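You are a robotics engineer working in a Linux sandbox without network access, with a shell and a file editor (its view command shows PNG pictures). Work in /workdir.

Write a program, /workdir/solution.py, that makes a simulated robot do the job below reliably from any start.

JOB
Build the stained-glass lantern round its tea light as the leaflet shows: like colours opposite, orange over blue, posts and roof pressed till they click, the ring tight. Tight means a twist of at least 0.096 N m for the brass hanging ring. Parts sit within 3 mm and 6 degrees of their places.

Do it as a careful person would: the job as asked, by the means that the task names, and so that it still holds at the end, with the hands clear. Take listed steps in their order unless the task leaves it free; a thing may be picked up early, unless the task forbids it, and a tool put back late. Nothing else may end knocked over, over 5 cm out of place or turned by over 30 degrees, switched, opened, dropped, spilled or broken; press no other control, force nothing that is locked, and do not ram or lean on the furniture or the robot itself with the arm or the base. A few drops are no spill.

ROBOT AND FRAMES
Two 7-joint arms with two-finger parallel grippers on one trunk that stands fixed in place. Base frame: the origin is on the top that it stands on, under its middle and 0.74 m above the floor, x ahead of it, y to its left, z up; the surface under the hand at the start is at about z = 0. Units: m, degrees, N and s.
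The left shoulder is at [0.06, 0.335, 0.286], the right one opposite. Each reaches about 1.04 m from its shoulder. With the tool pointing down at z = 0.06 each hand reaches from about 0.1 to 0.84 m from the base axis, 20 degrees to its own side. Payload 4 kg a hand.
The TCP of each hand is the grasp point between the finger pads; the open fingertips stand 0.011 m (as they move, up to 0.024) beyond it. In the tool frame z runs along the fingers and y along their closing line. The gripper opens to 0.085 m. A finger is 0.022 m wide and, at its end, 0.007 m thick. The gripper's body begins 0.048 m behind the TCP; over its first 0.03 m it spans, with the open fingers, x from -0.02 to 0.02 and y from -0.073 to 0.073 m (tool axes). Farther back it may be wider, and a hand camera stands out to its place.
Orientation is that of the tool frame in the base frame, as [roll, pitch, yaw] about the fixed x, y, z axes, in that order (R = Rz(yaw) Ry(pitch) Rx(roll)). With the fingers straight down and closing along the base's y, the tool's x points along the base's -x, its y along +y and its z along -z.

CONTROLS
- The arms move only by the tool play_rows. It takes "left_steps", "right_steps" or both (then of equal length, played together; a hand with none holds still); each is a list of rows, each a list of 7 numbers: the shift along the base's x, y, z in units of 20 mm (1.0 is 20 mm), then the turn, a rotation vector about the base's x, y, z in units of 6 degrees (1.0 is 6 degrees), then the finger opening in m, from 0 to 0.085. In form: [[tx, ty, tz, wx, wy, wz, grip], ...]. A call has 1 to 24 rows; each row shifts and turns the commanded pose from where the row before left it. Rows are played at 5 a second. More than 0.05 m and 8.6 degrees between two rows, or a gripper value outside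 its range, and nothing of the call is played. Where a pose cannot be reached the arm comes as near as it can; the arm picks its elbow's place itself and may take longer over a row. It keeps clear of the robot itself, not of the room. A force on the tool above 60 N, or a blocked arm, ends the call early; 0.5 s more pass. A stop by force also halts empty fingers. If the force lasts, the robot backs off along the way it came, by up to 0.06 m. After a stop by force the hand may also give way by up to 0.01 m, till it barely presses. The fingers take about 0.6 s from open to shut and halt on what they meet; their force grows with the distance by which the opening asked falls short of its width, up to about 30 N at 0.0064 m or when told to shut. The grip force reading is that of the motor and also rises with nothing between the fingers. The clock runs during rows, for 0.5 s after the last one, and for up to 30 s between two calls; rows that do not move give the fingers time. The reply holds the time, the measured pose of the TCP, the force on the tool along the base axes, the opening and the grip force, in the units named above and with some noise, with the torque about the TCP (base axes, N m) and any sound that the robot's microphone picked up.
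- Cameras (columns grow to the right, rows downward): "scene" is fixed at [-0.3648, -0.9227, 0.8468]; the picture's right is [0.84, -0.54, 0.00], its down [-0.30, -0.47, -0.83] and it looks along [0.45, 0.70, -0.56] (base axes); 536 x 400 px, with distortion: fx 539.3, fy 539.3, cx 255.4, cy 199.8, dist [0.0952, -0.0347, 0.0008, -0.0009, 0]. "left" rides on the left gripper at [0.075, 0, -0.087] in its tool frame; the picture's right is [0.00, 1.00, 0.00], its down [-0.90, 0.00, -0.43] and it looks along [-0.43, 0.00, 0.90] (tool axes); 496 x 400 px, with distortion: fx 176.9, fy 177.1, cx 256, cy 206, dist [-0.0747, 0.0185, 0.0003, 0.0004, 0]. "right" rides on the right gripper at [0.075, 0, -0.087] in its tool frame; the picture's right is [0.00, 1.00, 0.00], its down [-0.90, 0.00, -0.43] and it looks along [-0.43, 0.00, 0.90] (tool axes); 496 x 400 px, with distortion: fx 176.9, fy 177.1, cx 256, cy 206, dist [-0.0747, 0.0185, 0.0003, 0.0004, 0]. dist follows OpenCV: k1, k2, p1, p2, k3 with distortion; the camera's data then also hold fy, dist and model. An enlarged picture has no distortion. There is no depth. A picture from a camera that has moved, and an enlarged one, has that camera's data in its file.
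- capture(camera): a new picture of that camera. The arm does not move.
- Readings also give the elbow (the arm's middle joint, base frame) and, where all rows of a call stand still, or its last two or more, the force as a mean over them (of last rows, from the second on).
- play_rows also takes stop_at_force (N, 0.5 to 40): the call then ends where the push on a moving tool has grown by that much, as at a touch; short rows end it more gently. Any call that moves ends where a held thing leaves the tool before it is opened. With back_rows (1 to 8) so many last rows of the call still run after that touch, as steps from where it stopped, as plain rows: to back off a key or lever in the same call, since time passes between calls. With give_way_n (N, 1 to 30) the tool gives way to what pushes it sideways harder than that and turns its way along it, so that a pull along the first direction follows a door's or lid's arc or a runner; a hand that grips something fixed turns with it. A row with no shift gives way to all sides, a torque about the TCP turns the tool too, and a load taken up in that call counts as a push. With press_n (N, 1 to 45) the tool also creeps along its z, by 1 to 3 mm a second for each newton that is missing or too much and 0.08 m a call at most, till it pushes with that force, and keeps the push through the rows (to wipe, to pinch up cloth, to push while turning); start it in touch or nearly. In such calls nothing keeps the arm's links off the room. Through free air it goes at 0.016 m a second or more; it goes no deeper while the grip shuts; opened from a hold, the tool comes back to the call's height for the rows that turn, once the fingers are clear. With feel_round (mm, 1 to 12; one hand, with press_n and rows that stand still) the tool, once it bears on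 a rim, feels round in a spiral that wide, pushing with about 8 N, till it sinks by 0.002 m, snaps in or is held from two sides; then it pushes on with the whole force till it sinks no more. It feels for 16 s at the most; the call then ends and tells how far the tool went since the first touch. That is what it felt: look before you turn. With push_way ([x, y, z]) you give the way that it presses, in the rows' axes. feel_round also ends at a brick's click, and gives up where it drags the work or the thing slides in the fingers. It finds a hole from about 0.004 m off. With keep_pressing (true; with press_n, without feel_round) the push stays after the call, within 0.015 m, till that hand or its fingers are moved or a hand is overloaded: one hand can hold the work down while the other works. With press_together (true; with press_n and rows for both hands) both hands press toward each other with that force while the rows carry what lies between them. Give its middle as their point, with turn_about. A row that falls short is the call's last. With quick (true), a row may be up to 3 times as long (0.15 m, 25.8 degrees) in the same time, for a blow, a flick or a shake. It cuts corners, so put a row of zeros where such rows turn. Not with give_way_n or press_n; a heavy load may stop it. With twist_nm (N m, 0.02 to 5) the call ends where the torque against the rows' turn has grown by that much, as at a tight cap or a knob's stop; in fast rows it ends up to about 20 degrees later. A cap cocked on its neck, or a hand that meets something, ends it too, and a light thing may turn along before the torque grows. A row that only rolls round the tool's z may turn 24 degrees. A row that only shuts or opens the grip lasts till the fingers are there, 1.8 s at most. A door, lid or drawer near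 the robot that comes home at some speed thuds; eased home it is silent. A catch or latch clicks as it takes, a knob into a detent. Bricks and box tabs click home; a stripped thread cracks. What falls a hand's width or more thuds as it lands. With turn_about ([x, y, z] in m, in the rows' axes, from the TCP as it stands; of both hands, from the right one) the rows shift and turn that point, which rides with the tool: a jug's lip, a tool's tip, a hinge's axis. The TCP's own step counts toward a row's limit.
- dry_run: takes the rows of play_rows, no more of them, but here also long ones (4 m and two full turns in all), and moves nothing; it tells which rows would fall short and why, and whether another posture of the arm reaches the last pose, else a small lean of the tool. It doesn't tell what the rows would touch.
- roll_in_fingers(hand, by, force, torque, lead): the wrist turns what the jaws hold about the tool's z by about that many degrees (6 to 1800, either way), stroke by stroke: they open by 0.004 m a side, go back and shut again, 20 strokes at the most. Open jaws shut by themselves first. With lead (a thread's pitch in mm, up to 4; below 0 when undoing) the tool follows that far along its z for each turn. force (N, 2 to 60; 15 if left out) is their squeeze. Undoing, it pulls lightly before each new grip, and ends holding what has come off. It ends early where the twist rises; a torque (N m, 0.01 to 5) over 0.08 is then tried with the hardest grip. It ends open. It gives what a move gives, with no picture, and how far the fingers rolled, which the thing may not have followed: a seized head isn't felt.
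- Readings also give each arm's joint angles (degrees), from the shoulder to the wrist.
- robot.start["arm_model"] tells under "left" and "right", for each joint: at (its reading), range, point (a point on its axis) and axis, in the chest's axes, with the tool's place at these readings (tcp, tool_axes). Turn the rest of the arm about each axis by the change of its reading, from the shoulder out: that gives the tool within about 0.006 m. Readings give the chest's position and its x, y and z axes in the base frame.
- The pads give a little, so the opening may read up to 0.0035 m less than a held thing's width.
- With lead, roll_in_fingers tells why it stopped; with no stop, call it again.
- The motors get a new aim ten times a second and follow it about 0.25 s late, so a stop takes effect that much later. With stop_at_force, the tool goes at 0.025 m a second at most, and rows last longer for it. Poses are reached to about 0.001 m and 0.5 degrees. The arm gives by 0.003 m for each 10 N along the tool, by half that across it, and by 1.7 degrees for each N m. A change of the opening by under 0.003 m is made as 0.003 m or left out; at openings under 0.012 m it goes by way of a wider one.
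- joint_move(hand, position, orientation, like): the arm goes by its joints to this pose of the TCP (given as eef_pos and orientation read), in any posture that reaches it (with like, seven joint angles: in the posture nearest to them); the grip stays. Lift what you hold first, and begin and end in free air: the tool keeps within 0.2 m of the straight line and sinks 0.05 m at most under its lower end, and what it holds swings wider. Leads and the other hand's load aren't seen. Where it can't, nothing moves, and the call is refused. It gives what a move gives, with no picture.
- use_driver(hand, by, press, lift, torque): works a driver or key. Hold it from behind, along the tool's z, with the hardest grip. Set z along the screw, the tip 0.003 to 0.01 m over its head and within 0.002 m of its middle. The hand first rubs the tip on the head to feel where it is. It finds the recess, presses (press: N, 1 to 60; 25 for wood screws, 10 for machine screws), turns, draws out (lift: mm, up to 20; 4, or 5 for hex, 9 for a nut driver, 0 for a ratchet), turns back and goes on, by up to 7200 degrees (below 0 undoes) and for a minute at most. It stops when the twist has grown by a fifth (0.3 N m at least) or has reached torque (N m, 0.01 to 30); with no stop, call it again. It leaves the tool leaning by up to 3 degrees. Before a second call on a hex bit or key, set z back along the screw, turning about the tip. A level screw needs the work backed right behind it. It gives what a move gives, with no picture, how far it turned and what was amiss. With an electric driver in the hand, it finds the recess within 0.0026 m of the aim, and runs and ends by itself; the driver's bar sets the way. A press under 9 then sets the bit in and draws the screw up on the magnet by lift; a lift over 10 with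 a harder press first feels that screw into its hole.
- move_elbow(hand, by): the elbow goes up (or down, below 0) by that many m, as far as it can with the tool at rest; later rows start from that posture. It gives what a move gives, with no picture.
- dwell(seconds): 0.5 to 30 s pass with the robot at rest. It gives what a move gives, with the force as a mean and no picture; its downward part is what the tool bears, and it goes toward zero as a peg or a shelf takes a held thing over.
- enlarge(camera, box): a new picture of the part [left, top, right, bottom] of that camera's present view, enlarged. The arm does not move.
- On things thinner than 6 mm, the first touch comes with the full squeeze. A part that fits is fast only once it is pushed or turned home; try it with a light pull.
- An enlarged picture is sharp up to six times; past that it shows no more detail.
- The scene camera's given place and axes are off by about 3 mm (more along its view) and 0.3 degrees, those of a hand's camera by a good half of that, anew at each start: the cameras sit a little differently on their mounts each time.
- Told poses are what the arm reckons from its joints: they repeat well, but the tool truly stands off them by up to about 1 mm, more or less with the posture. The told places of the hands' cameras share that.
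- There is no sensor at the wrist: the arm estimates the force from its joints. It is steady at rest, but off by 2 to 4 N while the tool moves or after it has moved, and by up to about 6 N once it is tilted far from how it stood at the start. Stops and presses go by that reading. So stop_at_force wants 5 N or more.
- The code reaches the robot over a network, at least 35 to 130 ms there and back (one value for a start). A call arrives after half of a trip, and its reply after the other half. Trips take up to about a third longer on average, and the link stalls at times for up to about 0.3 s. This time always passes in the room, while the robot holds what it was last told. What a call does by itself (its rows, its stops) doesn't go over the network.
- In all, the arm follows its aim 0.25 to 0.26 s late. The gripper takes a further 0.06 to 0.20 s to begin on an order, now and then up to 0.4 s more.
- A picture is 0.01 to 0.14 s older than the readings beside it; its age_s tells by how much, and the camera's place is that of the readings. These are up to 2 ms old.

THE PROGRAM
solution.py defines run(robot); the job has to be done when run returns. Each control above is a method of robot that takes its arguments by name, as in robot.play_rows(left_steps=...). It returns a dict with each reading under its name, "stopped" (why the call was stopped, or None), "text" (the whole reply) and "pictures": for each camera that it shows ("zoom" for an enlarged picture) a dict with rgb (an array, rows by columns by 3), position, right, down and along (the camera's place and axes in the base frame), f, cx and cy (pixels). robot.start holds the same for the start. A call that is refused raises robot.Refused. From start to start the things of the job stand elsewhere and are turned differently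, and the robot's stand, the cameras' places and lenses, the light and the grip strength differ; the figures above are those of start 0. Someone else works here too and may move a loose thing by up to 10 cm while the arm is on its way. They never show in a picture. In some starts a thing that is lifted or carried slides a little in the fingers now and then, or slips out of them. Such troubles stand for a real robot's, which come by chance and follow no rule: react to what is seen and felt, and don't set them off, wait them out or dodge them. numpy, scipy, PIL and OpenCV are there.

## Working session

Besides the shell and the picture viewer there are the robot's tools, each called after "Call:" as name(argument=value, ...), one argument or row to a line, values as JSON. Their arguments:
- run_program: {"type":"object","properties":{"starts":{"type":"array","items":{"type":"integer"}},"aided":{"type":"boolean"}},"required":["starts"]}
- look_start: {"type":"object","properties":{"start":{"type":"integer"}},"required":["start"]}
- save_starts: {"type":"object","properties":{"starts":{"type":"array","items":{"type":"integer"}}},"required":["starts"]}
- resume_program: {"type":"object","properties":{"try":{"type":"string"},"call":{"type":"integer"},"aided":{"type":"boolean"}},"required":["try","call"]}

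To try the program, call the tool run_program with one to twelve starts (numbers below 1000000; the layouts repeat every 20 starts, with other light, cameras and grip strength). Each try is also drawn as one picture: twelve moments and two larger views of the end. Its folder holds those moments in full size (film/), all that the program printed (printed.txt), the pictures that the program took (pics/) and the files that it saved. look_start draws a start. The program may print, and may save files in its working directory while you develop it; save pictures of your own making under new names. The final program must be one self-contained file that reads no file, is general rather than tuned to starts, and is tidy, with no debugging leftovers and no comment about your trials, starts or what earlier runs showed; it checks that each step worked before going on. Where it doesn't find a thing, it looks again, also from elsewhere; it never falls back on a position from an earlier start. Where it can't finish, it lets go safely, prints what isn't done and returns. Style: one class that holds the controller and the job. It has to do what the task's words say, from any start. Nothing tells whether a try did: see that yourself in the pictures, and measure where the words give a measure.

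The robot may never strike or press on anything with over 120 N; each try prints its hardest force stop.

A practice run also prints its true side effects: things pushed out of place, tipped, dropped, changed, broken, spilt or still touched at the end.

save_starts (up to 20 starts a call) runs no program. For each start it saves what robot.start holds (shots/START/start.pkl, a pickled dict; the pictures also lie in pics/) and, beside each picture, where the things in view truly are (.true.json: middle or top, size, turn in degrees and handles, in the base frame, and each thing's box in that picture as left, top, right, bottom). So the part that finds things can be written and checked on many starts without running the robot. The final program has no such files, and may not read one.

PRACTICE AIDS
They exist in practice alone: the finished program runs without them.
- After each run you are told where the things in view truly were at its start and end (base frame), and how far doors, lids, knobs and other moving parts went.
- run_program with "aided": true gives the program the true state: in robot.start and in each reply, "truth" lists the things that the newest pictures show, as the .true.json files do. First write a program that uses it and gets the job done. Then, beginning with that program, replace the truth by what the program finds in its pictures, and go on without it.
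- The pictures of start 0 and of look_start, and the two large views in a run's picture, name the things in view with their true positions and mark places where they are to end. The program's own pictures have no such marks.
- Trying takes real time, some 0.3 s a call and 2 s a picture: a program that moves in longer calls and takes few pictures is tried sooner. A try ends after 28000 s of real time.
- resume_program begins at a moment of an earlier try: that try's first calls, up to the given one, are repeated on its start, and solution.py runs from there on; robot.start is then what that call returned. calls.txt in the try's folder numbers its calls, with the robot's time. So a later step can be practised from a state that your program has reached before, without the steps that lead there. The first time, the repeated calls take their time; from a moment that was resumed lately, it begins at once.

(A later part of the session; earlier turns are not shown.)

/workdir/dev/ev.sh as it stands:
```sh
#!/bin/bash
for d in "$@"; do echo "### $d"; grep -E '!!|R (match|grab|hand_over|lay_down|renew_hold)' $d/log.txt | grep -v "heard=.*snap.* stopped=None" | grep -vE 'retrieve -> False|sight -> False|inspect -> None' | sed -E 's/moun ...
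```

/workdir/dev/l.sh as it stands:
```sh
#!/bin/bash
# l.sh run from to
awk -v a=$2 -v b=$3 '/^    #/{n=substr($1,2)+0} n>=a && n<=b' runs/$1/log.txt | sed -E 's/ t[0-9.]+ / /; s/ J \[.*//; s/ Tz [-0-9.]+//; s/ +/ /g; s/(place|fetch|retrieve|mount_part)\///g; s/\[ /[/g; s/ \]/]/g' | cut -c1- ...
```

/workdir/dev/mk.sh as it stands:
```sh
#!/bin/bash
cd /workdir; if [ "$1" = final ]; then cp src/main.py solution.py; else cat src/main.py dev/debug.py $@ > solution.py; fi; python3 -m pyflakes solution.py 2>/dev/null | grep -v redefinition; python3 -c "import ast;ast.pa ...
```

```bash
cd /workdir; sed -n 880,1275p src/main.py
```

```text
        if part is TEA_LIGHT:
            mark = BASE_EDGES
        elif part is POST:
            mark, spans = SOCKET + (x, y, 0), {ALONG: 4, ACROSS: 4}
        elif part is ROOF:
            mark = NEAR_POST_TOPS
        elif part is RING:
            mark, spans = ROOF_EDGES + (0, 0, ROOF_SEAT), {ALONG: 4, ACROSS: 4}
        middle = compose(self.lantern, upright(x, y, 0))[0] if part is POST else self.lantern[0]
        over = compose(compose(self.lantern, upright(x, y, part.entry + hover(part) + rise, yaw)), self.hold)
        self.travel(at_height(self.camera_at(middle, over[1]), over[0][2]))
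        seen = not self.lost() and self.measure(mark, self.lantern, spans)
        self.lantern = seen or self.lantern
        return bool(seen)

    def in_place(self, part, goal):
        """Whether a picture shows the part at its goal; looks again from higher up if not."""
        for rise in (0, 30, 60):
            if rise:
                self.move(raised(self.aim[self.hand], 30))
            seen = self.measure(part.edges, goal, {ACROSS: 5} if part.period == 180 else {ALONG: 5, ACROSS: 5})
            if seen and distance(seen, goal) < 3:
                return True
        return False

    # ------------------------------------------------------------ handling

    def close_on(self, part, pose):
        """Comes down on the part under the hand and shuts the fingers; False if something is in the way."""
        self.move(compose(pose, grip_on(part, headroom(part))))
        if not self.move(compose(pose, grip_on(part, 3)), step=5, stop_at_force=10):
            return False
        self.move(compose(pose, grip_on(part)))
        self.set_grip(0)
        return self.holding()

    def take_up(self, part, pose):
        """Notes how the gripped part sits and draws it out of its rack; False if it didn't come along."""
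        offset, axes = compose(inverse(pose), self.tool())
        self.part = part
        self.hold = offset * [1, 0, 1], pointing_down(0, np.degrees(np.arcsin(-axes[0, 2])))
        if not self.lost():
            self.check_hold()
        lift = max(27, (part.entry - part.seat + 5) * (distance(pose, self.lantern) < 70))
        return self.move(raised(self.aim[self.hand], lift), step=5) and not self.lost()

    def pick(self, part, pose):
        if self.close_on(part, pose) and self.take_up(part, pose):
            return True
        self.let_go(part)
        return False

    def let_go(self, part):
        self.part = None
        self.set_grip(part.opening)
        self.move(raised(self.aim[self.hand], headroom(part) - 3), step=8)

    def renew_hold(self):
        """Stands the held post or pane on a clear spot, which tells how far it hangs down.

        A pane also rights itself there between the opened fingers."""
        part, spot = self.part, upright(*self.clear_spot())
        self.travel(compose(raised(spot, hover(part)), self.hold))
        self.sink(self.board - (12 if part is POST else 1), step=2, stop_at_force=7)
        if self.lost():
            return
        if part is POST:
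            spot = at_height(self.load(), self.board)
        else:
            self.part = None
            self.set_grip(part.opening)
            self.move(*2 * [compose(spot, grip_on(part))], step=5)
            self.set_grip(0)
        self.take_up(part, spot)

    def lay_down(self):
        """Lowers whatever is in the hand onto a clear spot, lets go and gives the spot; a pane is tipped over."""
        self.part = None
        on_edge = self.gap() < 3.6
        spot = self.clear_spot(), pointing_down(0 if on_edge else 90 * SIDES[self.hand], 0)
        self.travel(at_height(spot, self.ceiling + 100))
        self.move(raised(spot, 125))
        self.move(raised(spot, finger_reach(self.gap())), step=4, trim=0, stop_at_force=7)
        self.set_grip(min(self.gap() + 14, 85))
        aside = np.array([0, 35 * on_edge * np.sign(spot[0][1] - self.lantern[0][1]), 12])
        self.move((self.aim[self.hand][0] + aside, spot[1]), at_height(spot, self.ceiling), step=10)
        return upright(*spot[0] + aside)

    def move_by_loop(self, pose):
        """Takes a ring whose nut can't be got at by its loop to a clear spot."""
        self.grip[self.hand] = LOOP.opening
        if self.close_on(LOOP, pose):
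            self.lay_down()
        else:
            self.let_go(LOOP)

    def has_room(self, grasp):
        """Whether the hand's body stays off the bench and the lantern on its way to this grasp."""
        tools = [backed((grasp.middle, grasp.axes), by) for by in (8, 50, 100)]
        hull = (joined(*(place + HAND_HULL @ axes.T for place, axes in tools)) - self.lantern[0]) @ self.lantern[1]
        return (hull[:, 2] > np.where(abs(hull[:, :2]).max(1) < 56, POST_TOP + 8, 5)).all()

    def grab(self, grasp):
        """Feels its way down round a fallen part and lifts it; None if it was blocked, False if it missed."""
        self.use(grasp.hand)
        opening = self.grip[self.hand] = min(grasp.width + 13, 85)
        deepest = backed((grasp.middle, grasp.axes), finger_reach(opening) - 7)
        above = backed(deepest, max(30, (grasp.middle[2] - self.ceiling) / grasp.axes[2, 2]))
        if not self.fly(above):
            self.park()
            return None
        if self.move(backed(deepest, 18), step=5, trim=0, stop_at_force=8):
            self.move(deepest, step=2, trim=0, stop_at_force=8)
        held = None
        if np.linalg.norm(self.aim[self.hand][0] - deepest[0]) < 12 + 11 * abs(grasp.axes[2, 0]):
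            self.set_grip(max(grasp.width - 8, 0))
            held = (abs(self.gap() - grasp.width) < max(2, min(grasp.width / 2, 5))
                    and self.move(backed(self.aim[self.hand], 25), step=4, trim=0, stop_at_force=14))
            self.set_grip(0 if held else opening)
        self.move(above, at_height(above, self.ceiling + 80), step=20)
        return held and self.holding()

    def hand_over(self, part):
        """Holds the part by its ends up to the other hand, which takes it as it would from its rack."""
        giver, side = self.hand, SIDES[self.hand]
        taker, = set(SIDES) - {giver}
        offered = HANDOVER, spin('x', 45 * side)
        sideways = side_height(part) * UP, pointing_down(90 * side, 90)
        self.travel(compose(offered, backed(sideways, finger_reach(self.gap()) - 4)))
        if not self.holding():
            return False
        self.hand = taker
        pose = self.inspect(part, offered, 0.7 * CLEAR)
        taken = pose and self.close_on(part, pose)
        if not taken:
            self.set_grip(part.opening)
            self.move(compose(pose or offered, grip_on(part, headroom(part) + 10)))
            self.use(giver)
            self.lay_down()
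            return False
        self.hand = giver
        self.set_grip(min(self.gap() + 14, 85))
        self.move(backed(self.aim[giver], 70), step=15)
        self.use(taker)
        if not self.take_up(part, pose):
            self.lay_down()
            return False
        if part is not BAR:
            self.renew_hold()
        return True

    def grab_somehow(self, part, pose, failed):
        """Tries the best grasps on a fallen part and gives the one that holds it; None if none does."""
        tries = 4
        for grasp in sorted(grasps(part, pose), key=lambda grasp: grasp.cost):
            if self.has_room(grasp) and sum(alike(grasp, other) for other in failed) < 2:
                held = self.grab(grasp)
                if held:
                    return grasp
                failed += [grasp] * (2 if held is None else 1)
                tries -= 1
                if held is not None or not tries:
                    break
        return None

    def retrieve(self, part, failed):
        """Takes up a part that has fallen over; True if that leaves it upright in a hand.

        One that can't be taken by its ends where it lies is first moved to a clear spot."""
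        pose = next(filter(None, (self.find_fallen(part, spot) for spot in self.fallen_spots(part))), None)
        for _ in range(3):
            if not pose:
                break
            if part in RACKED and abs(pose[1][2, 0]) < 0.09 and (part is BAR or abs(pose[1][2, 2]) > 0.99):
                foot = self.board + part.rest * (pose[0][2] - part.top / 2 > self.board + 5)
                standing = self.inspect(part, upright(*pose[0][:2], foot, heading(pose)))
                if standing and self.pick(part, standing):
                    return True
            grasp = self.grab_somehow(part, pose, failed)
            if not grasp or grasp.proper:
                return bool(grasp) and self.hand_over(part)
            pose = self.find_fallen(part, self.lay_down())
        return False

    def fetch(self, part):
        """Gets such a part upright into a hand; looks again from elsewhere as long as that fails."""
        failed, misses = [], 0
        for viewpoint in [None] + 2 * VIEWPOINTS:
            if viewpoint:
                self.survey(*viewpoint)
            pose = self.find(part)
            if pose and part is TEA_LIGHT:
                pose = turned(pose, SIDES[self.hand] * (0, 90, 45, 135)[misses % 4])
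            if pose and self.pick(part, pose):
                return
            misses += bool(pose)
            if pose and part is RING and misses > 1:
                self.move_by_loop(pose)
            if part.body and viewpoint and self.retrieve(part, failed):
                return
        raise RuntimeError(f'no {part.name} could be found and picked up')

    def carry(self, *poses, **options):
        """Takes the held part through the poses."""
        return self.move(*(compose(pose, self.hold) for pose in poses), **options)

    def line_up(self, entry):
        """Comes down to just over the entry in small steps, making up what the foot misses sideways."""
        self.carry(raised(entry, 7), step=10)
        bias = np.zeros(3)
        for count, rise in enumerate((4.5, 2.8, 1.5, 2.5, 1.5, 2.5, 1.5)):
            miss = (self.load()[0] - entry[0]) * [1, 1, 0]
            if count in (3, 5) and np.linalg.norm(miss) < 0.3:
                break
            bias -= 0.6 * miss * (count > 0)
            self.carry(raised((entry[0] + bias, entry[1]), rise), trim=0)

    def sink(self, z, **options):
        """Lowers the held part's foot straight down towards this height; gives how far it stays above it."""
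        foot = compose(self.aim[self.hand], inverse(self.hold))[0][2]
        self.move(raised(self.aim[self.hand], z - foot), trim=0, **options)
        return self.load()[0][2] - z

    def insert(self, goal, wary):
        """Feeds the held part into its place and down to its seat; False if it won't go."""
        part = self.part
        entry = raised(goal, part.entry - part.seat)
        for nudge in NUDGES:
            self.carry(raised(entry, hover(part)))
            if self.lost() or not self.check_slide() and wary:
                return False
            self.line_up(compose(entry, upright(*nudge, 0)))
            if self.sink(entry[0][2] - 3, step=1) < 1.5 or part is RING:
                break
        else:
            return False
        if part is ROOF:
            return self.clicks >= self.catches
        start, clicks = self.aim[self.hand], self.clicks
        overshoot, shortfall = (2, 6) if part in (POST, RING) else (0, 2.5)
        for nudge in NUDGES:
            if any(nudge):
                self.move(at_height((start[0] + goal[1] @ (*nudge, 0), start[1]), self.tool()[0][2] + 2), trim=0)
            seated = self.sink(goal[0][2] - overshoot, step=4, stop_at_force=8) < shortfall
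            if seated or part is RING or part is POST and self.clicks > clicks:
                return True
        return False

    def secure(self, goal, clicks):
        """Makes the seated part fast in the way that it takes; False if no catch is heard beyond these clicks.

        The roof is let go before it is pressed, so that it centres itself and doesn't lever a post out."""
        part = self.part
        if part is RING:
            return self.start_thread(goal)
        if part not in (POST, ROOF):
            return True
        if part is ROOF:
            self.let_go(part)
            self.prod(raised(goal, part.top), 40)
        elif self.clicks <= clicks:
            self.press(26)
        self.catches += self.clicks > clicks
        return self.clicks > clicks

    def reseat_posts(self, near):
        """Presses posts that have popped out of their catches home again, as long as the roof is off."""
        tops = [compose(self.lantern, upright(x, y, POST_TOP)) for x, y in CORNERS[:self.catches]]
        for top in sorted(tops, key=lambda top: distance(top, near)):
            if self.clicks < self.catches <= len(CORNERS):
                self.prod(top, 26)

    def start_thread(self, goal):
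        """Gives the ring half a turn under a light push; True if a light pull then finds it fast."""
        foot = at_height(goal, self.load()[0][2] - 1.2)
        self.carry(foot, screwed(foot, 90), screwed(foot, 180), trim=0)
        height = self.tool()[0][2]
        self.move(at_height(self.aim[self.hand], height + 2.5), trim=0)
        fast = self.tool()[0][2] - height < 1.0
        self.ease_off()
        return fast

    def loop_lead(self, guess, span):
        """By how much the ring's loop is turned anticlockwise from the hand."""
        load = self.load()
        seen = self.measure(LOOP_EDGES, turned(load, guess), {ALONG: 3, ACROSS: 2.5, YAW: span})
        return wrap(heading(seen) - heading(load), 180) if seen else None

    def tighten(self, goal):
        """Screws the ring down till the pads, at their hardest grip, slip round on its nut.

        That takes over twice the twist asked for. The loop must not be jammed against the pads,
        so they grip some way back, and a picture after each step shows whether it has followed."""
        foot = screwed(goal, 180)
        self.part, self.hold = None, grip_on(RING)
        yaw, lead, stalls = -180, 0, 0
        for _ in range(70):
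            if lead is None or lead > 12 - RING_LEAD or yaw - RING_STEP < -200:
                self.set_grip(RING.opening)
                lead = self.loop_lead(0, 60) if lead is None else lead
                if lead is None:
                    return False
                back = wrap(yaw + lead + RING_LEAD + 65, 180) - 65 - yaw
                self.carry(foot, turned(foot, back / 2), turned(foot, back), turn=22)
                self.set_grip(0)
                foot, yaw, lead = turned(foot, back), yaw + back, -RING_LEAD
            self.carry(foot, screwed(foot, RING_STEP), turn=16, trim=0)
            foot, yaw = screwed(foot, RING_STEP), yaw - RING_STEP
            before, lead = lead, self.loop_lead(lead + RING_STEP / 2, 35)
            stalls = stalls + 1 if lead is not None and lead - before > RING_STEP * 2 / 3 else 0
            if stalls == 2:
                return True
        return False

    def place(self, x, y, across):
        """Takes the held part to its place and makes it fast there; gives that place, or None if it failed."""
        part = self.part
        yaw = 90 * SIDES[self.hand] * across + 90 * (part is RING)
        for attempt in range(7 if part in PANES else 3):
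            seen = self.sight(x, y, yaw, 15 * (attempt % 3))
            goal, clicks = compose(self.lantern, upright(x, y, part.seat, yaw)), self.clicks
            if seen and self.insert(goal, wary=attempt < 5) and self.secure(goal, clicks) and not self.lost():
                return goal
            if self.holding():
                self.sink(goal[0][2] + part.entry - part.seat + hover(part), step=5)
            if not self.holding() or part is ROOF and self.clicks < self.catches:
                break
            if part in (POST, *PANES):
                self.renew_hold()
            else:
                self.check_slide()
                self.check_hold()
        if self.holding():
            self.lay_down()
            self.reseat_posts(goal)
            return None
        if distance(self.tool(), goal) < 40:
            self.spots.setdefault(part.name, []).insert(0, goal)
        self.let_go(part)
        return None

    def mount_part(self, part, x, y, across):
        for _ in range(4):
            self.fetch(part)
            goal = self.place(x, y, across)
            if goal:
                break
        else:
            raise RuntimeError(f'the {part.name} would not go into its place')
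        fast = part is not RING or self.tighten(goal)
        self.let_go(part)
        if not fast:
            raise RuntimeError('the ring was not seen to get tight')
        self.ceiling = max(self.ceiling, goal[0][2] + part.top + 25)
        if part is not RING and not self.in_place(part, goal):
            raise RuntimeError(f'the {part.name} is not to be seen in its place')
        self.reseat_posts(goal)
        if self.clicks < self.catches:
            raise RuntimeError('a catch has come open')

    def build(self):
        for viewpoint in VIEWPOINTS:
            self.survey(*viewpoint)
            base = self.find(BASE)
            if base:
                break
        else:
            raise RuntimeError('the base was not to be seen')
        for _ in self.both_hands():
            base = self.feel_base(base)
        self.lantern = upright(*base[0], wrap(heading(base), 90))
        self.board = base[0][2] - BASE_HEIGHT
        self.ceiling = base[0][2] + POST_TOP + 25
        self.spots = {part.name: self.likely_spots(part) for part in RACKED}
        for step in STEPS:
            self.mount_part(*step)
            self.done += 1

    def withdraw(self):
        for _ in self.both_hands():
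            if self.holding():
                self.lay_down()
        self.use(None)

    def run(self):
        for stage in (self.build, self.withdraw):
            try:
                stage()
            except (RuntimeError, self.robot.Refused) as trouble:
                print(f'Stopped: {trouble}.')
        missing = ', '.join(step[0].name for step in STEPS[self.done:])
        print(f'Not done: {missing}.' if missing else 'The lantern is built.')


def run(robot):
    LanternBuilder(robot).run()
```

```bash
cd /workdir; dev/mk.sh final; cat dev/debug.py | head -120; W=200 dev/ev.sh runs/027_start0 runs/027_start10 | tail -70
```

```text
# ======== development layer
import pickle as _pickle, traceback as _tb
np.set_printoptions(precision=2, suppress=True, linewidth=200)
_fit = fit
_LAST = {}
def fit(view, edges, pose, spans):
    found, q = _fit(view, edges, pose, spans)
    if view is _LAST.get('view'):
        self = _LAST['dev']
        self.rec.update(edges=edges, guess=pose, spans=spans, found=found, q=q)
        self.rec.setdefault('fits', []).append((edges, pose, spans, found, q))
        _pickle.dump(self.rec, open(self.name + '.pkl', 'wb'))
        _log(f'  M {self.name} q={q:.2f} at {found[0]} yaw {heading(found):.1f} change {_rel(pose, found)}')
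    return found, q
_match = match
def match(views, body, seeds, chance):
    P, q = _match(views, body, seeds, chance)
    self = _LAST['dev']; ims = []
    for v in views:
        im = np.ascontiguousarray(v['rgb'][:, :, ::-1])
        for a, b in project(v, P[0] + body[0] @ P[1].T):
            cv2.line(im, tuple((a * 16).astype(int)), tuple(((a + b) * 8).astype(int)), (255, 255, 0), 1, cv2.LINE_AA, 4)
        ims.append(im[:390, :480])
    cv2.imwrite(f'match{self.n:03d}.png', np.hstack(ims))
    T = min(self.reading.get('truth') or [{'centre': [0, 0, 0]}], key=lambda t: np.linalg.norm(1000 * np.array(t['centre']) - P[0]))
    _log(f'  R match{self.n:03d} q {q:.2f} at {P[0]} tilt {np.degrees(np.arccos(P[1][2, 2])):.0f} yaw {heading(P):.0f} | truth {T.get("name")} {T["centre"]} yaw {T.get("yaw")} tilt {T.get("tilt")}')
    return P, q
def _rel(a, b):
    d = compose(inverse(a), b); return np.r_[d[0], np.degrees(Rotation.from_matrix(d[1]).as_rotvec())]
_LOG = open('log.txt', 'w')
def _log(*a): print(*a, file=_LOG, flush=True)
class Dev(LanternBuilder):
    n = 0; calls = 0; where = ()
    def call(self, control, **a):
        r = super().call(control, **a); self.calls += 1
        h = self.hand; L = self.reading
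        if control == 'enlarge': self.raw = r['pictures']['zoom']
        else:
            rows = a.get(h + '_steps', [])
            foot = ''
            if self.part: foot = f'foot {self.load()[0]} rot {np.degrees(Rotation.from_matrix(self.load()[1]).as_rotvec())}'
            _log(f'    #{self.calls} t{L["t"]} {"/".join(self.where[1:])} {h[0]} n{len(rows)} tcp {self.tool()[0]} {foot} F{L[h + "_wrist_force"]} Tz {L[h + "_torque"][2]} op {1000 * L[h + "_opening"]:.1f} J {np.round(L[h + "_joint angles"]).astype(int)} Ez {1000 * L[h + "_elbow"][2]:.0f}')
        if r.get('heard') or (r.get('stopped') and 'as much as was asked' not in r['stopped']):
            _log(f'  !! #{self.calls} t{L["t"]} step {self.done} {"/".join(self.where)} heard={r.get("heard")} clicks={self.clicks} stopped={r.get("stopped")}')
        return r
    def picture(self, box):
        v = super().picture(box); self.n += 1
        self.name = f'p{self.n:03d}_{self.done:02d}_{self.where[-1] if self.where else ""}'
        cv2.imwrite(self.name + '.png', self.raw['rgb'][:, :, ::-1])
        self.rec = {'pic': {k: x for k, x in self.raw.items() if k != 'rgb'}, 'camera': v['camera'], 'tool': self.tool(), 'hand': self.hand,
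                    'hold': self.hold if self.part else None, 'part': STEPS[min(self.done, 18)][0].name, 'truth': self.reading.get('truth'), 'lantern': self.lantern}
        self.rec['wood'] = self.wood[self.hand]; v['rgb'] = self.raw['rgb']
        _pickle.dump(self.rec, open(self.name + '.pkl', 'wb'))
        return v
    def close_up(self, *a):
        v = super().close_up(*a); _LAST['view'] = v; _LAST['dev'] = self
        return v
def _wrap(name):
    f = getattr(LanternBuilder, name)
    def g(self, *a, **k):
        self.where += (name,)
        if name == 'mount_part':
            _log(f'== step {self.done} {a[0].name} {a[1:]} call {self.calls} t {self.reading["t"]}')
            _pickle.dump({k: v for k, v in vars(self).items() if k in ('aim', 'grip', 'mount', 'hand', 'lantern', 'board', 'ceiling', 'clicks', 'catches', 'done', 'calls', 'n', 'wood', 'lens')}, open(f'state{self.done:02d}.pkl', 'wb'))
        try:
            h0 = self.hold
            r = f(self, *a, **k)
            if name == 'check_slide' and abs(h0[0][2] - self.hold[0][2]) > 0.5: _log(f'  !! #{self.calls} step {self.done} slide {self.hold[0][2] - h0[0][2]:.1f}')
            if name == 'check_slide' and abs(heading(h0) - heading(self.hold)) % 360 > 1 and abs(heading(h0) - heading(self.hold)) < 359: _log(f'  !! #{self.calls} step {self.done} swivel {wrap(heading(self.hold) - heading(h0), 360):.1f}')
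            if r is False or (r is None and name == 'inspect'): _log(f'  !! #{self.calls} step {self.done} {name} -> {r}')
            if name in ('prod', 'loop_lead'): _log(f'  R {name} {r}')
            if name == 'clear_spot': _log(f'  R clear_spot {r}')
            if name == 'grab': _log(f'  R grab -> {r}: cost {a[0].cost:.1f} {a[0].hand} at {a[0].middle} z {a[0].axes[:, 2]} y {a[0].axes[:, 1]} x {a[0].axes[:, 0]} w {a[0].width:.0f} proper {a[0].proper}')
            if name in ('hand_over', 'retrieve', 'fetch', 'lay_down', 'renew_hold'): _log(f'  R {name} -> {r if name != "lay_down" else r[0]} #{self.calls} t {self.reading["t"]}')
            if name == 'sink': _log(f'  S sink left {r:.1f}')
            return r
        finally:
            self.where = self.where[:-1]
    setattr(Dev, name, g)
for _n in [n for n in vars(LanternBuilder) if callable(getattr(LanternBuilder, n)) and n not in
           ('__init__', 'call', 'tool', 'load', 'lost', 'wound_up', 'fly', 'close_up', 'shift_camera', 'both_hands', 'rows_to', 'move', 'picture', 'measure', 'camera_at', 'carry', 'run', 'build', 'likely_spots', 'gap', 'lantern_hull', 'blobs', 'use_nearer', 'has_room', 'holding', 'fallen_spots')]:
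    _wrap(_n)
def run(robot):
    d = Dev(robot)
    try:
        d.run()
    except Exception:
        print(_tb.format_exc())
    print('t', d.reading['t'], 'calls', d.calls, 'pictures', d.n, 'clicks', d.clicks)
### runs/027_start0
 !! #68 t105.6 step 1 place/sight/travel heard=thud, thud clicks=0 stopped=None
 !! DROP step 1 post row 8 of 5 up; foot [ 294.55 -166.79 181. ] heard thud, thud
 R match042 q 1.53 at [ 305.7 -112.31 22.44] tilt 89 yaw -13 | truth post [0.306, -0.112, 0.023] yaw -3.0 tilt 90
 R grab -> True: cost 2.2 right at [ 298.58 -142.27 23.13] z [-0.26 0.04 -0.97] w 16 proper False
 R lay_down -> [326. 120. 26.9] #191 t 277.2
 R match045 q 1.60 at [325.05 150.5 23.05] tilt 90 yaw -180 | truth post [0.326, 0.15, 0.023] yaw -5.0 tilt 90
 R grab -> True: cost -0.7 left at [324.94 181.3 23.02] z [ 0. -0. -1.] w 16 proper True
 R renew_hold -> None #224 t 344.1
 R hand_over -> True #224 t 344.1
 !! DROP step 8 green pane row 2 of 5 up; foot [211.76 155.32 169.3 ] heard None
 R match078 q 1.58 at [212.2 155.11 44.27] tilt 179 yaw 180 | truth tall green pane [0.214, 0.155, 0.045] yaw 0.0 tilt 0
 !! #457 t660.6 step 12 place/sight/travel heard=thud clicks=4 stopped=None
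 !! DROP step 12 glazing bar row 5 of 4 up; foot [227.79 251.93 158.6 ] heard thud
### runs/027_start10
 !! #45 t73.6 step 0 place/sight/travel heard=thud clicks=0 stopped=None
 !! DROP step 0 tea light row 6 of 4 up; foot [311.93 57.33 157.9 ] heard thud
 !! #91 t140.3 step 1 place/sight/travel heard=thud clicks=0 stopped=None
 !! DROP step 1 post row 3 of 5 up; foot [ 272.25 -365.38 181.01] heard thud
 !! #138 step 2 slide 1.5
 R match048 q 1.48 at [ 344.45 -372.74 23.03] tilt 91 yaw -114 | truth post [0.345, -0.372, 0.023] yaw 66.0 tilt 90
 R grab -> True: cost -0.5 right at [ 316.34 -360.17 23.76] z [-0.02 0.01 -1. ] w 16 proper True
 R renew_hold -> None #223 t 341.8
 R hand_over -> True #223 t 341.8
 !! DROP step 5 blue pane row 2 of 5 up; foot [212.78 109.74 170.09] heard None
 R match069 q 1.70 at [215.13 110.08 56.47] tilt 22 yaw -180 | truth tall blue pane [0.215, 0.11, 0.057] yaw 0.0 tilt 22
 R grab -> True: cost -0.6 right at [208.82 110.1 71.71] z [ 0. -0. -1.] w 3 proper False
 R lay_down -> [326. 135. 27.1] #307 t 475.0
 R match072 q 1.86 at [312.15 134.03 17.12] tilt 90 yaw -180 | truth tall blue pane [0.312, 0.134, 0.017] yaw 180.0 tilt 90
 R grab -> True: cost -1.4 left at [312.15 134.03 17.12] z [-0.01 0. -1. ] w 76 proper True
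 R renew_hold -> None #343 t 542.2
 R hand_over -> True #343 t 542.2
 !! #371 t595.0 step 7 place/sight/travel heard=thud clicks=4 stopped=None
 !! DROP step 7 green pane row 3 of 5 up; foot [213.03 199.21 170. ] heard thud
 R match093 q 1.75 at [215.07 256.69 30.23] tilt 120 yaw -180 | truth tall green pane [0.215, 0.257, 0.03] yaw 0.0 tilt 119
 R grab -> True: cost 1.3 right at [215.09 242.38 38.44] z [ 0.01 0. -1. ] w 76 proper False
 R lay_down -> [326. 110. 27.1] #424 t 688.6
 R match096 q 1.87 at [326.13 123.6 23.75] tilt 76 yaw -178 | truth tall green pane [0.326, 0.124, 0.023] yaw 2.0 tilt 102
 R grab -> True: cost -1.0 left at [326.13 123.6 23.75] z [ 0.01 -0.23 -0.97] w 76 proper True
 R renew_hold -> None #460 t 754.0
 R hand_over -> True #460 t 754.0
 !! #461 t756.3 step 8 place/sight/travel heard=thud clicks=4 stopped=None
 !! DROP step 8 green pane row 4 of 5 up; foot [318.45 78.11 169.8 ] heard thud
 R match105 q 1.86 at [327.38 147.46 17.46] tilt 89 yaw -180 | truth tall green pane [0.327, 0.148, 0.017] yaw 0.0 tilt 90
 R grab -> True: cost -1.4 left at [327.38 147.46 17.46] z [ 0. 0.01 -1. ] w 76 proper True
 R lay_down -> [308. 255. 27.1] #505 t 841.2
```

```bash
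cd /workdir; awk '/^    #/{n=substr($1,2)+0} n>=455' runs/027_start0/log.txt | sed -E 's/ Tz [-0-9.]+//; s/ +/ /g; s/(place|fetch|retrieve|mount_part)\///g; s/\[ /[/g; s/ \]/]/g' | cut -c1-190 | tail -50; cat runs/027_start0/printed.txt | tail -5
```

```text
 #456 t658.6 pick/take_up l n6 tcp [216.9 364.7 71.1] foot [212.89 364.69 49.8] rot [0. 0. -0.] F[-0.9, 0.7, -1.3] op 7.3 J [-56 62 -82 137 54 71 113] Ez 490
 R fetch -> None #456 t 658.6
 #457 t660.6 sight/travel l n7 tcp [231.6 251.1 179.9] foot [227.56 251.16 158.61] rot [0.19 0.1 -0.07] F[-0.2, 0.2, 0.8] op 11.2 J [-42 46 -92 125 30 74 110] Ez 582
 !! #457 t660.6 step 12 sight/travel heard=thud clicks=4 stopped=None
 #458 t661.6 sight/travel l n1 tcp [231.8 251.9 179.9] foot [227.79 251.93 158.6] rot [0.09 0. -0.04] F[0.1, 0.8, -0.1] op 0.0 J [-42 46 -92 125 30 74 110] Ez 582
 !! DROP step 12 glazing bar row 5 of 4 up; foot [227.79 251.93 158.6] heard thud
 !! #458 step 12 sight -> False
 #459 t662.6 let_go/set_grip l n1 tcp [231.8 251.9 179.9] F[0.1, 0.8, -0.1] op 18.0 J [-42 46 -92 125 30 74 110] Ez 582
 #460 t663.8 let_go l n3 tcp [231.3 252.1 203.4] F[-0.2, 0.6, -1.9] op 18.0 J [-44 45 -96 123 27 78 111] Ez 590
 #461 t665.1 find/inspect/travel l n8 tcp [139.6 283.4 188.1] F[-0.4, 2.0, -0.1] op 18.0 J [-73 41 -112 140 20 66 98] Ez 606
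 #462 t673.2 find/inspect/travel/park l n14 tcp [360. 319.3 310.5] F[-0.4, 1.6, 1.6] op 18.0 J [-73 7 -81 105 7 74 171] Ez 704
 #463 t675.4 find/inspect/travel l n11 tcp [144.8 298. 204.6] F[-1.1, 1.5, 1.1] op 18.0 J [-114 20 -123 139 6 65 136] Ez 682
 #464 t681.0 use/park l n13 tcp [360.7 320.6 310.1] F[-2.1, 1.5, -0.1] op 18.0 J [-74 6 -80 105 7 74 171] Ez 705
 #465 t682.0 use/park r n2 tcp [360. -320.3 310.] F[1.7, 0.9, 0.0] op 29.3 J [-62 40 -110 105 37 91 128] Ez 611
drops at [1, 8, 12, 18]
Stopped: the left hand was held up on its way.
Not done: glazing bar, orange pane, orange pane, red pane, red pane, roof, ring.
t 682.0 calls 465 pictures 105 clicks 4
```

```bash
cd /workdir; awk '/^    #/{n=substr($1,2)+0} n>=478' runs/027_start10/log.txt | sed -E 's/ Tz [-0-9.]+//; s/ +/ /g; s/(place|fetch|retrieve|mount_part)\///g; s/\[ /[/g; s/ \]/]/g' | cut -c1-190 | tail -60
```

```text
 #478 t786.5 grab_somehow/grab l n1 tcp [327.1 146.7 40.9] F[0.1, -1.2, 0.5] op 85.3 J [21 33 -18 128 26 23 29] Ez 640
 #479 t789.1 grab_somehow/grab l n9 tcp [326.9 146.5 26.] F[-1.8, -0.9, 1.8] op 85.3 J [23 35 -16 129 28 20 28] Ez 631
 #480 t790.7 grab_somehow/grab/set_grip l n1 tcp [327.6 146. 29.7] F[-2.0, -1.2, 11.9] op 76.5 J [22 34 -16 129 28 20 28] Ez 634
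 #481 t792.8 grab_somehow/grab l n7 tcp [326.6 146.4 51.] F[-1.9, -1.8, 0.0] op 76.5 J [20 31 -20 128 25 24 30] Ez 646
 #482 t793.6 grab_somehow/grab/set_grip l n1 tcp [326.5 146.5 51.] F[-2.0, -1.9, -0.1] op 76.5 J [20 31 -20 128 26 24 30] Ez 646
 #483 t796.2 grab_somehow/grab l n10 tcp [325.7 145.1 240.1] F[-2.1, -1.7, -0.2] op 76.5 J [6 9 -33 112 6 61 48] Ez 702
 R grab -> True: cost -1.4 left at [327.38 147.46 17.46] z [0. 0.01 -1.] y [-1. -0. -0.] x [0. -1. -0.01] w 76 proper True
 #484 t798.6 hand_over/travel l n9 tcp [329.6 -14.7 247.8] F[1.5, 0.6, 1.0] op 76.5 J [-21 21 -58 124 -48 27 100] Ez 680
 #485 t801.3 hand_over/inspect/travel r n10 tcp [329.5 -76.7 297.3] F[0.7, -2.0, 5.3] op 16.0 J [-48 50 -98 115 12 48 136] Ez 562
 M p106_08_inspect q=0.60 at [328.21 -2.47 217.53] yaw -0.1 change [-1.79 -3.5 0. 0. 0. -0.15]
 #487 t803.0 hand_over/inspect r n4 tcp [328.3 -72.6 287.2] F[-1.8, -1.6, 3.5] op 16.0 J [-47 50 -97 116 13 46 136] Ez 560
 M p107_08_inspect q=0.58 at [328.48 -2.7 217.3] yaw -0.2 change [0.27 -0.32 0. -0. -0. -0.2]
 #489 t804.0 hand_over/close_on r n1 tcp [328.3 -72.5 287.3] F[-1.7, -1.5, 3.6] op 16.0 J [-47 50 -97 116 13 46 136] Ez 560
 #490 t806.4 hand_over/close_on r n9 tcp [328.1 -42.4 257.4] F[0.1, -2.1, 4.2] op 16.0 J [-40 51 -91 118 16 39 135] Ez 558
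 #491 t807.2 hand_over/close_on r n1 tcp [328.2 -40.4 255.3] F[0.0, -2.0, 4.0] op 16.0 J [-40 51 -90 118 16 38 135] Ez 558
 #492 t808.2 hand_over/close_on/set_grip r n1 tcp [328.2 -40. 255.] F[0.2, -1.7, 4.1] op 2.7 J [-40 51 -90 118 16 38 135] Ez 558
 #493 t809.3 hand_over/set_grip l n1 tcp [329.5 -14.8 247.8] F[1.5, 0.7, 1.3] op 85.3 J [-21 21 -58 124 -48 27 100] Ez 680
 #494 t810.9 hand_over l n5 tcp [330. 35.3 298.1] F[1.8, -1.0, 1.3] op 85.3 J [-38 10 -60 122 -48 47 102] Ez 701
 #495 t815.1 hand_over/use/park l n18 tcp [359.6 319.5 309.9] F[-1.3, -1.6, 0.3] op 85.3 J [-64 3 -68 105 3 74 175] Ez 706
 M p108_08_check_hold q=0.57 at [328.94 -2.57 217.43] yaw -0.2 change [0.46 -0.09 0. 0. 0. 0.]
 #497 t817.1 hand_over/take_up r n6 tcp [327.5 -40.5 282.] foot [328.24 -3.07 244.43] rot [44.99 0.1 -0.24] F[-0.9, -2.1, 3.8] op 2.7 J [-41 49 -94 116 14 42 134] Ez 566
 R clear_spot [308. 220. 15.1]
 #498 t819.7 hand_over/renew_hold/travel r n13 tcp [307.4 219.8 220.6] foot [308.91 220.8 167.59] rot [1.18 -0.82 -0.41] F[-1.8, -5.1, 5.4] op 2.7 J [44 54 -48 50 28 88 100] Ez 534
 #499 t824.6 hand_over/renew_hold/travel/park r n21 tcp [360.4 -320.8 307.7] foot [369.91 -322.23 255.54] rot [-1.49 -9.52 0.25] F[0.7, -0.2, 1.6] op 2.7 J [-58 5 -64 104 6 75 172] Ez 706
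 #500 t828.4 hand_over/renew_hold/travel r n20 tcp [308. 219.7 220.8] foot [308.86 220.7 167.78] rot [1.18 -0.12 -0.32] F[-1.1, -6.9, 3.5] op 2.7 J [44 55 -48 49 27 89 101] Ez 532
 R clear_spot [308. 220. 15.1]
 #501 t829.7 lay_down/travel r n3 tcp [308. 220.1 258.7] F[0.1, -0.2, 1.6] op 2.7 J [51 51 -44 47 33 93 99] Ez 555
 #502 t830.9 lay_down r n3 tcp [307.6 220. 139.3] F[1.3, 0.0, 1.4] op 2.7 J [48 56 -44 62 36 76 93] Ez 527
 #503 t836.4 lay_down r n24 tcp [307.5 220.1 76.8] F[0.4, 0.1, 2.0] op 2.7 J [61 53 -10 67 9 61 109] Ez 540
 #504 t837.6 lay_down/set_grip r n1 tcp [307.3 220. 76.7] F[0.1, 0.3, 1.3] op 16.7 J [61 53 -10 68 9 60 109] Ez 542
 #505 t841.2 lay_down r n12 tcp [307.4 237. 82.3] F[0.5, 0.8, 1.3] op 16.7 J [89 63 57 64 -50 76 142] Ez 473
 R lay_down -> [308. 255. 27.1] #505 t 841.2
 #506 t842.1 use/park r n24 tcp [307.6 237.9 105.4] F[0.9, -0.1, 1.2] op 16.7 J [89 61 57 63 -48 78 141] Ez 485
 #507 t843.8 use/park r n0 tcp [307.9 237.7 105.3] F[2.0, -0.3, 2.5] op 16.7 J [80 54 30 62 -26 70 129] Ez 528
 #508 t851.4 use/park r n0 tcp [359.9 -320.1 310.2] F[0.4, 0.1, 1.9] op 16.7 J [-67 32 -104 105 31 84 138] Ez 647
 #509 t852.4 use/park l n2 tcp [359.4 319.8 309.7] F[-1.2, -1.4, 0.0] op 85.3 J [-64 3 -68 105 3 74 175] Ez 706
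```

```bash
cd /workdir; W=170 dev/ev.sh runs/027_start3 | tail -32; W=170 dev/ev.sh runs/027_start7 | tail -30
```

```text
 R match174 q 0.71 at [459.96 411.63 94.42] tilt 96 yaw -96 | truth grey glazing bar [0.214, 0.345, 0.02] yaw 5.0 tilt 0
 R match177 q 1.29 at [214.55 344.33 19.9 ] tilt 175 yaw 5 | truth grey glazing bar [0.214, 0.345, 0.02] yaw 5.0 tilt 0
 !! #834 step 11 close_on -> False
 !! #836 step 11 pick -> False
 R grab -> True: cost 1.9 right at [214.55 344.33 19.9 ] z [-0.02 0.26 -0.97] w 76 proper False
 R lay_down -> [320. 100. 26.6] #851 t 1337.7
 R match182 q 1.47 at [320.3 161.71 17.73] tilt 7 yaw 90 | truth grey glazing bar [0.321, 0.162, 0.02] yaw 90.0 tilt 0
 R grab -> False: cost -0.7 left at [320.3 161.71 17.73] z [ 0. -0.12 -0.99] w 76 proper True
 R match187 q 0.60 at [58.68 14.69 54.2 ] tilt 124 yaw -31 | truth tall blue pane [0.187, -0.05, 0.059] yaw 90.0 tilt 180
 R match190 q 1.52 at [321.09 153.4 18.92] tilt 4 yaw -91 | truth grey glazing bar [0.322, 0.153, 0.02] yaw 90.0 tilt 0
 !! #892 step 11 close_on -> False
 !! #894 step 11 pick -> False
 R grab -> True: cost -1.1 left at [321.09 153.4 18.92] z [ 0. 0.04 -1. ] w 76 proper True
 !! #909 step 11 close_on -> False
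 R lay_down -> [308. 220. 26.6] #918 t 1464.9
 !! #918 step 11 hand_over -> False
 R hand_over -> False #918 t 1464.9
 R match199 q 0.59 at [55.97 16.2 49.54] tilt 45 yaw -35 | truth tall blue pane [0.187, -0.05, 0.059] yaw 90.0 tilt 180
 R match202 q 1.34 at [308.31 219.14 22.34] tilt 177 yaw -180 | truth grey glazing bar [0.308, 0.22, 0.02] yaw 0.0 tilt 0
 !! #943 step 11 close_on -> False
 !! #945 step 11 pick -> False
 R grab -> None: cost -1.3 left at [308.31 219.14 22.34] z [ 0.03 0. -1. ] w 76 proper True
 R grab -> True: cost 0.2 left at [308.31 219.14 22.34] z [ 0. 0. -1.] w 10 proper False
 R lay_down -> [326. 120. 26.6] #961 t 1554.3
 R match207 q 1.44 at [325.22 119.45 20.6 ] tilt 179 yaw 90 | truth grey glazing bar [0.326, 0.12, 0.02] yaw -90.0 tilt 0
 !! #974 step 11 close_on -> False
 !! #976 step 11 pick -> False
 R grab -> True: cost -1.2 left at [325.22 119.45 20.6 ] z [-0. 0.01 -1. ] w 76 proper True
 !! #991 step 11 close_on -> False
 R lay_down -> [326. 120. 26.6] #1000 t 1629.0
 !! #1000 step 11 hand_over -> False
 R hand_over -> False #1000 t 1629.0
 R match120 q 0.50 at [280.26 -51.43 36.47] tilt 100 yaw 87 | truth tall blue pane [0.273, -0.05, 0.059] yaw 90.0 tilt 0
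 R match125 q 0.74 at [482.86 404.6 40.32] tilt 86 yaw 16 | truth grey glazing bar [0.213, 0.358, 0.019] yaw -2.0 tilt 90
 R match128 q 0.36 at [189.5 454.96 -6.2 ] tilt 90 yaw -82 | truth grey glazing bar [0.213, 0.358, 0.019] yaw -2.0 tilt 90
 R match131 q 1.37 at [211.57 357.22 20.15] tilt 149 yaw 178 | truth grey glazing bar [0.213, 0.358, 0.019] yaw -2.0 tilt 90
 !! #564 t808.2 step 12 fetch/retrieve/grab_somehow/grab clicks=4 stopped=stopped in row 3 (left hand): the held thing left the tool
 !! #566 step 12 grab -> False
 R grab -> False: cost 2.0 left at [211.57 357.22 20.15] z [-0.5 0.02 -0.87] w 10 proper False
 R match138 q 0.55 at [ 45.17 -17.62 22.3 ] tilt 107 yaw -142 | truth tall blue pane [0.19, -0.053, 0.059] yaw 90.0 tilt 0
 R match141 q 1.28 at [216.86 354.9 21.07] tilt 155 yaw 179 | truth grey glazing bar [0.218, 0.356, 0.019] yaw 0.0 tilt 90
 !! #599 step 12 grab -> False
 R grab -> False: cost 1.6 left at [237.78 354.65 22.24] z [-0.26 0. -0.97] w 10 proper False
 R match148 q 0.60 at [56.95 -9.99 50.08] tilt 122 yaw 36 | truth post [0.192, -0.011, 0.077] yaw -90.0 tilt 0
 R match151 q 0.35 at [195.76 445.68 20.6 ] tilt 95 yaw 160 | truth grey glazing bar [0.22, 0.356, 0.019] yaw 0.0 tilt 90
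 R match154 q 0.48 at [ 218.73 -302.3 39.45] tilt 6 yaw -1 | truth short red pane [0.214, -0.302, 0.035] yaw 0.0 tilt 0
 R match159 q 0.57 at [32.11 18. 12.46] tilt 61 yaw -1 | truth post [0.192, -0.011, 0.077] yaw -90.0 tilt 0
 R match162 q 0.36 at [208.58 453.68 34.54] tilt 74 yaw 109 | truth grey glazing bar [0.22, 0.356, 0.019] yaw 0.0 tilt 90
 R match165 q 0.45 at [ 227.82 -100.98 22.59] tilt 139 yaw 0 | truth tall green pane [0.233, -0.095, 0.059] yaw 0.0 tilt 0
 R match170 q 0.31 at [191.92 455.57 -6.17] tilt 91 yaw 89 | truth grey glazing bar [0.22, 0.356, 0.019] yaw 0.0 tilt 90
 R match173 q 1.32 at [219.55 354.46 21.49] tilt 32 yaw 180 | truth grey glazing bar [0.22, 0.356, 0.019] yaw 0.0 tilt 90
 !! #680 step 12 grab -> False
 R grab -> False: cost 1.6 left at [240.49 354.36 22.44] z [-0.26 0. -0.97] w 10 proper False
 R match180 q 0.59 at [60.26 -4.81 55.51] tilt 59 yaw -153 | truth post [0.192, -0.012, 0.077] yaw -90.0 tilt 0
 R match183 q 1.44 at [219.41 354.02 20.51] tilt 29 yaw -0 | truth grey glazing bar [0.22, 0.355, 0.019] yaw 0.0 tilt 90
 !! #713 step 12 grab -> False
 R grab -> False: cost 2.0 left at [219.41 354.02 20.51] z [-0.5 0. -0.87] w 10 proper False
 R match190 q 0.54 at [37.2 15.42 22.67] tilt 95 yaw -0 | truth post [0.194, -0.012, 0.077] yaw -90.0 tilt 0
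 R match193 q 0.36 at [176.28 446.55 -5.2 ] tilt 121 yaw 179 | truth grey glazing bar [0.224, 0.355, 0.019] yaw -1.0 tilt 90
 R match196 q 1.27 at [223.38 353.54 19.78] tilt 145 yaw 179 | truth grey glazing bar [0.224, 0.355, 0.019] yaw -1.0 tilt 90
 !! #752 step 12 grab -> False
 R grab -> False: cost 2.0 left at [223.38 353.54 19.78] z [-0.5 0.01 -0.87] w 10 proper False
```

```bash
cd /workdir; W=170 dev/l.sh 027_start3 894 912; W=170 dev/l.sh 027_start3 984 993;  W=170 dev/ev.sh runs/027_start3 | head -32
```

```text
 #894 pick/let_go l n3 tcp [321.2 157.6 64.8] F[0.9, -1.4, 0.3] op 17.6
 !! #894 step 11 pick -> False
 #895 grab_somehow/grab l n13 tcp [321.1 147.9 161.9] F[-1.3, -0.6, 1.4] op 85.3
 #896 grab_somehow/grab l n24 tcp [321.2 152.7 44.3] F[-1.4, -1.3, 1.6] op 85.3
 #897 grab_somehow/grab l n1 tcp [321.9 152.7 39.6] F[-0.5, 0.7, 1.7] op 85.3
 #898 grab_somehow/grab l n9 tcp [322. 153.4 27.3] F[-2.1, 0.9, 5.9] op 85.7
 #899 grab_somehow/grab/set_grip l n1 tcp [322.4 151.4 30.2] F[-0.2, -2.7, 12.6] op 76.3
 #900 grab_somehow/grab l n7 tcp [321.6 153. 52.2] F[-0.5, -0.2, 0.1] op 76.3
 #901 grab_somehow/grab/set_grip l n1 tcp [321.4 153.1 52.2] F[-0.9, 1.0, 0.9] op 76.3
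 #902 grab_somehow/grab l n10 tcp [320.8 148.2 238.8] F[-0.5, -1.5, 0.3] op 76.3
 R grab -> True: cost -1.1 left at [321.09 153.4 18.92] z [0. 0.04 -1.] y [-0.01 -1. -0.04] x [1. -0.01 -0.] w 76 proper True
 #903 hand_over/travel l n16 tcp [330.6 4.2 230.9] F[-1.4, 0.9, -0.2] op 76.3
 #904 hand_over/inspect/travel r n11 tcp [334. -40.6 261.3] F[-1.2, -1.0, 1.7] op 18.0
 M p193_11_inspect q=0.45 at [323.26 6.29 226.29] yaw -0.7 change [-6.74 8.89 0. -0. -0. -0.93]
 #906 hand_over/inspect r n4 tcp [327.5 -27.7 259.6] F[-2.8, -2.7, 1.8] op 18.0
 M p194_11_inspect q=0.41 at [323.61 6.16 226.16] yaw -0.6 change [0.35 -0.18 0. -0. -0. 0.05]
 #908 hand_over/close_on r n1 tcp [327.6 -27.7 259.6] F[-2.8, -2.7, 1.7] op 18.0
 #909 hand_over/close_on r n5 tcp [329.7 -14.9 247.7] F[-1.4, -3.7, 3.5] op 18.0
 !! #909 step 11 close_on -> False
 #910 hand_over/set_grip r n1 tcp [329.6 -15. 247.8] F[-1.3, -3.8, 3.6] op 18.0
 #911 hand_over r n1 tcp [328.9 -34.7 267.6] F[-1.4, -3.8, 5.0] op 18.0
 #912 hand_over/use/park r n14 tcp [359.6 -319.8 310.2] F[-2.1, 0.4, 1.4] op 18.0
 R clear_spot [308. 220. 14.6]
 #984 grab_somehow/grab l n10 tcp [325. 117.6 239.7] F[-0.5, 0.4, -0.2] op 76.3
 R grab -> True: cost -1.2 left at [325.22 119.45 20.6] z [-0. 0.01 -1.] y [0. -1. -0.01] x [1. 0. -0.] w 76 proper True
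 #985 hand_over/travel l n16 tcp [331.6 3.5 229.9] F[-1.4, 1.2, -1.5] op 76.3
 #986 hand_over/inspect/travel r n11 tcp [334.5 -40.5 261.7] F[-2.2, -3.3, 1.6] op 18.0
 M p210_11_inspect q=0.46 at [324.3 5.68 225.68] yaw 0.2 change [-5.7 8.03 0. -0. 0. 0.22]
 #988 hand_over/inspect r n4 tcp [329.1 -27.8 259.] F[-2.5, -2.7, 3.3] op 18.0
 M p211_11_inspect q=0.40 at [324.65 5.78 225.78] yaw 0.1 change [0.35 0.14 0. -0. 0. -0.04]
 #990 hand_over/close_on r n1 tcp [329.1 -27.8 259.] F[-2.5, -2.8, 3.3] op 18.0
 #991 hand_over/close_on r n5 tcp [328.4 -15.7 247.2] F[-3.4, -3.2, 3.0] op 18.0
 !! #991 step 11 close_on -> False
 #992 hand_over/set_grip r n1 tcp [328.4 -15.8 247.3] F[-3.3, -3.2, 2.7] op 18.0
 #993 hand_over r n1 tcp [328.6 -35.3 266.4] F[-1.5, -2.4, 2.9] op 18.0
### runs/027_start3
 !! DROP step 1 post row 1 of 5 up; foot [ 272.32 -363.84 145.91] heard None
 !! DROP step 5 blue pane row 1 of 5 up; foot [212.05 109.94 137.69] heard None
 R match059 q 1.55 at [211.16 109.98 45.56] tilt 1 yaw 180 | truth tall blue pane [0.213, 0.11, 0.045] yaw 0.0 tilt 0
 !! #267 t358.7 step 6 place/sight/travel heard=thud clicks=4 stopped=None
 !! DROP step 6 blue pane row 7 of 5 up; foot [218.7 76.06 169.7 ] heard thud
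 R match067 q 1.81 at [362.16 99.61 16.55] tilt 91 yaw 20 | truth tall blue pane [0.363, 0.1, 0.017] yaw -160.0 tilt 90
 R grab -> True: cost -1.4 left at [362.16 99.61 16.55] z [ 0.01 -0.02 -1. ] w 76 proper True
 R renew_hold -> None #311 t 431.8
 R hand_over -> True #311 t 431.8
 !! #325 t452.6 step 6 place/insert/sink heard=pop, pop clicks=2 stopped=None
 !! DROP step 8 green pane row 1 of 5 up; foot [212.49 154.17 137.5 ] heard None
 R match088 q 1.86 at [182.47 165.21 39.38] tilt 89 yaw -148 | truth tall green pane [0.184, 0.166, 0.041] yaw 32.0 tilt 90
 R grab -> True: cost -1.3 right at [182.47 165.21 39.38] z [ 0.01 -0.02 -1. ] w 76 proper True
 R renew_hold -> None #425 t 602.8
 R hand_over -> True #425 t 602.8
 !! #477 t673.8 step 10 place/sight/travel heard=thud clicks=4 stopped=None
 !! DROP step 10 glazing bar row 5 of 4 up; foot [216.69 210. 158.43] heard thud
 !! #515 t713.8 step 10 place/insert heard=pop clicks=3 stopped=None
 !! #519 t716.4 step 10 place/insert/line_up heard=pop clicks=2 stopped=None
 !! #579 t782.4 step 11 place/sight/travel heard=thud clicks=4 stopped=None
 !! DROP step 11 glazing bar row 3 of 4 up; foot [216.97 327.02 158.71] heard thud
 R match122 q 0.58 at [55.38 10.36 49.2 ] tilt 73 yaw -23 | truth tall blue pane [0.187, -0.05, 0.059] yaw 90.0 tilt 180
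 R match125 q 1.32 at [216.3 229.41 22.34] tilt 172 yaw 19 | truth grey glazing bar [0.217, 0.23, 0.02] yaw 19.0 tilt 0
 !! #607 step 11 close_on -> False
 !! #609 step 11 pick -> False
 R grab -> None: cost -0.6 right at [216.3 229.41 22.34] z [ 0.03 0.01 -1. ] w 76 proper True
 R grab -> False: cost 0.8 right at [216.3 229.41 22.34] z [ 0.03 0.01 -1. ] w 10 proper False
 R match132 q 0.74 at [483.17 396.52 40.69] tilt 95 yaw 90 | truth grey glazing bar [0.214, 0.347, 0.02] yaw 7.0 tilt 0
 R match135 q 1.26 at [213.85 346.2 20.67] tilt 3 yaw -173 | truth grey glazing bar [0.214, 0.347, 0.02] yaw 7.0 tilt 0
 !! #644 step 11 close_on -> False
 !! #646 step 11 pick -> False
```

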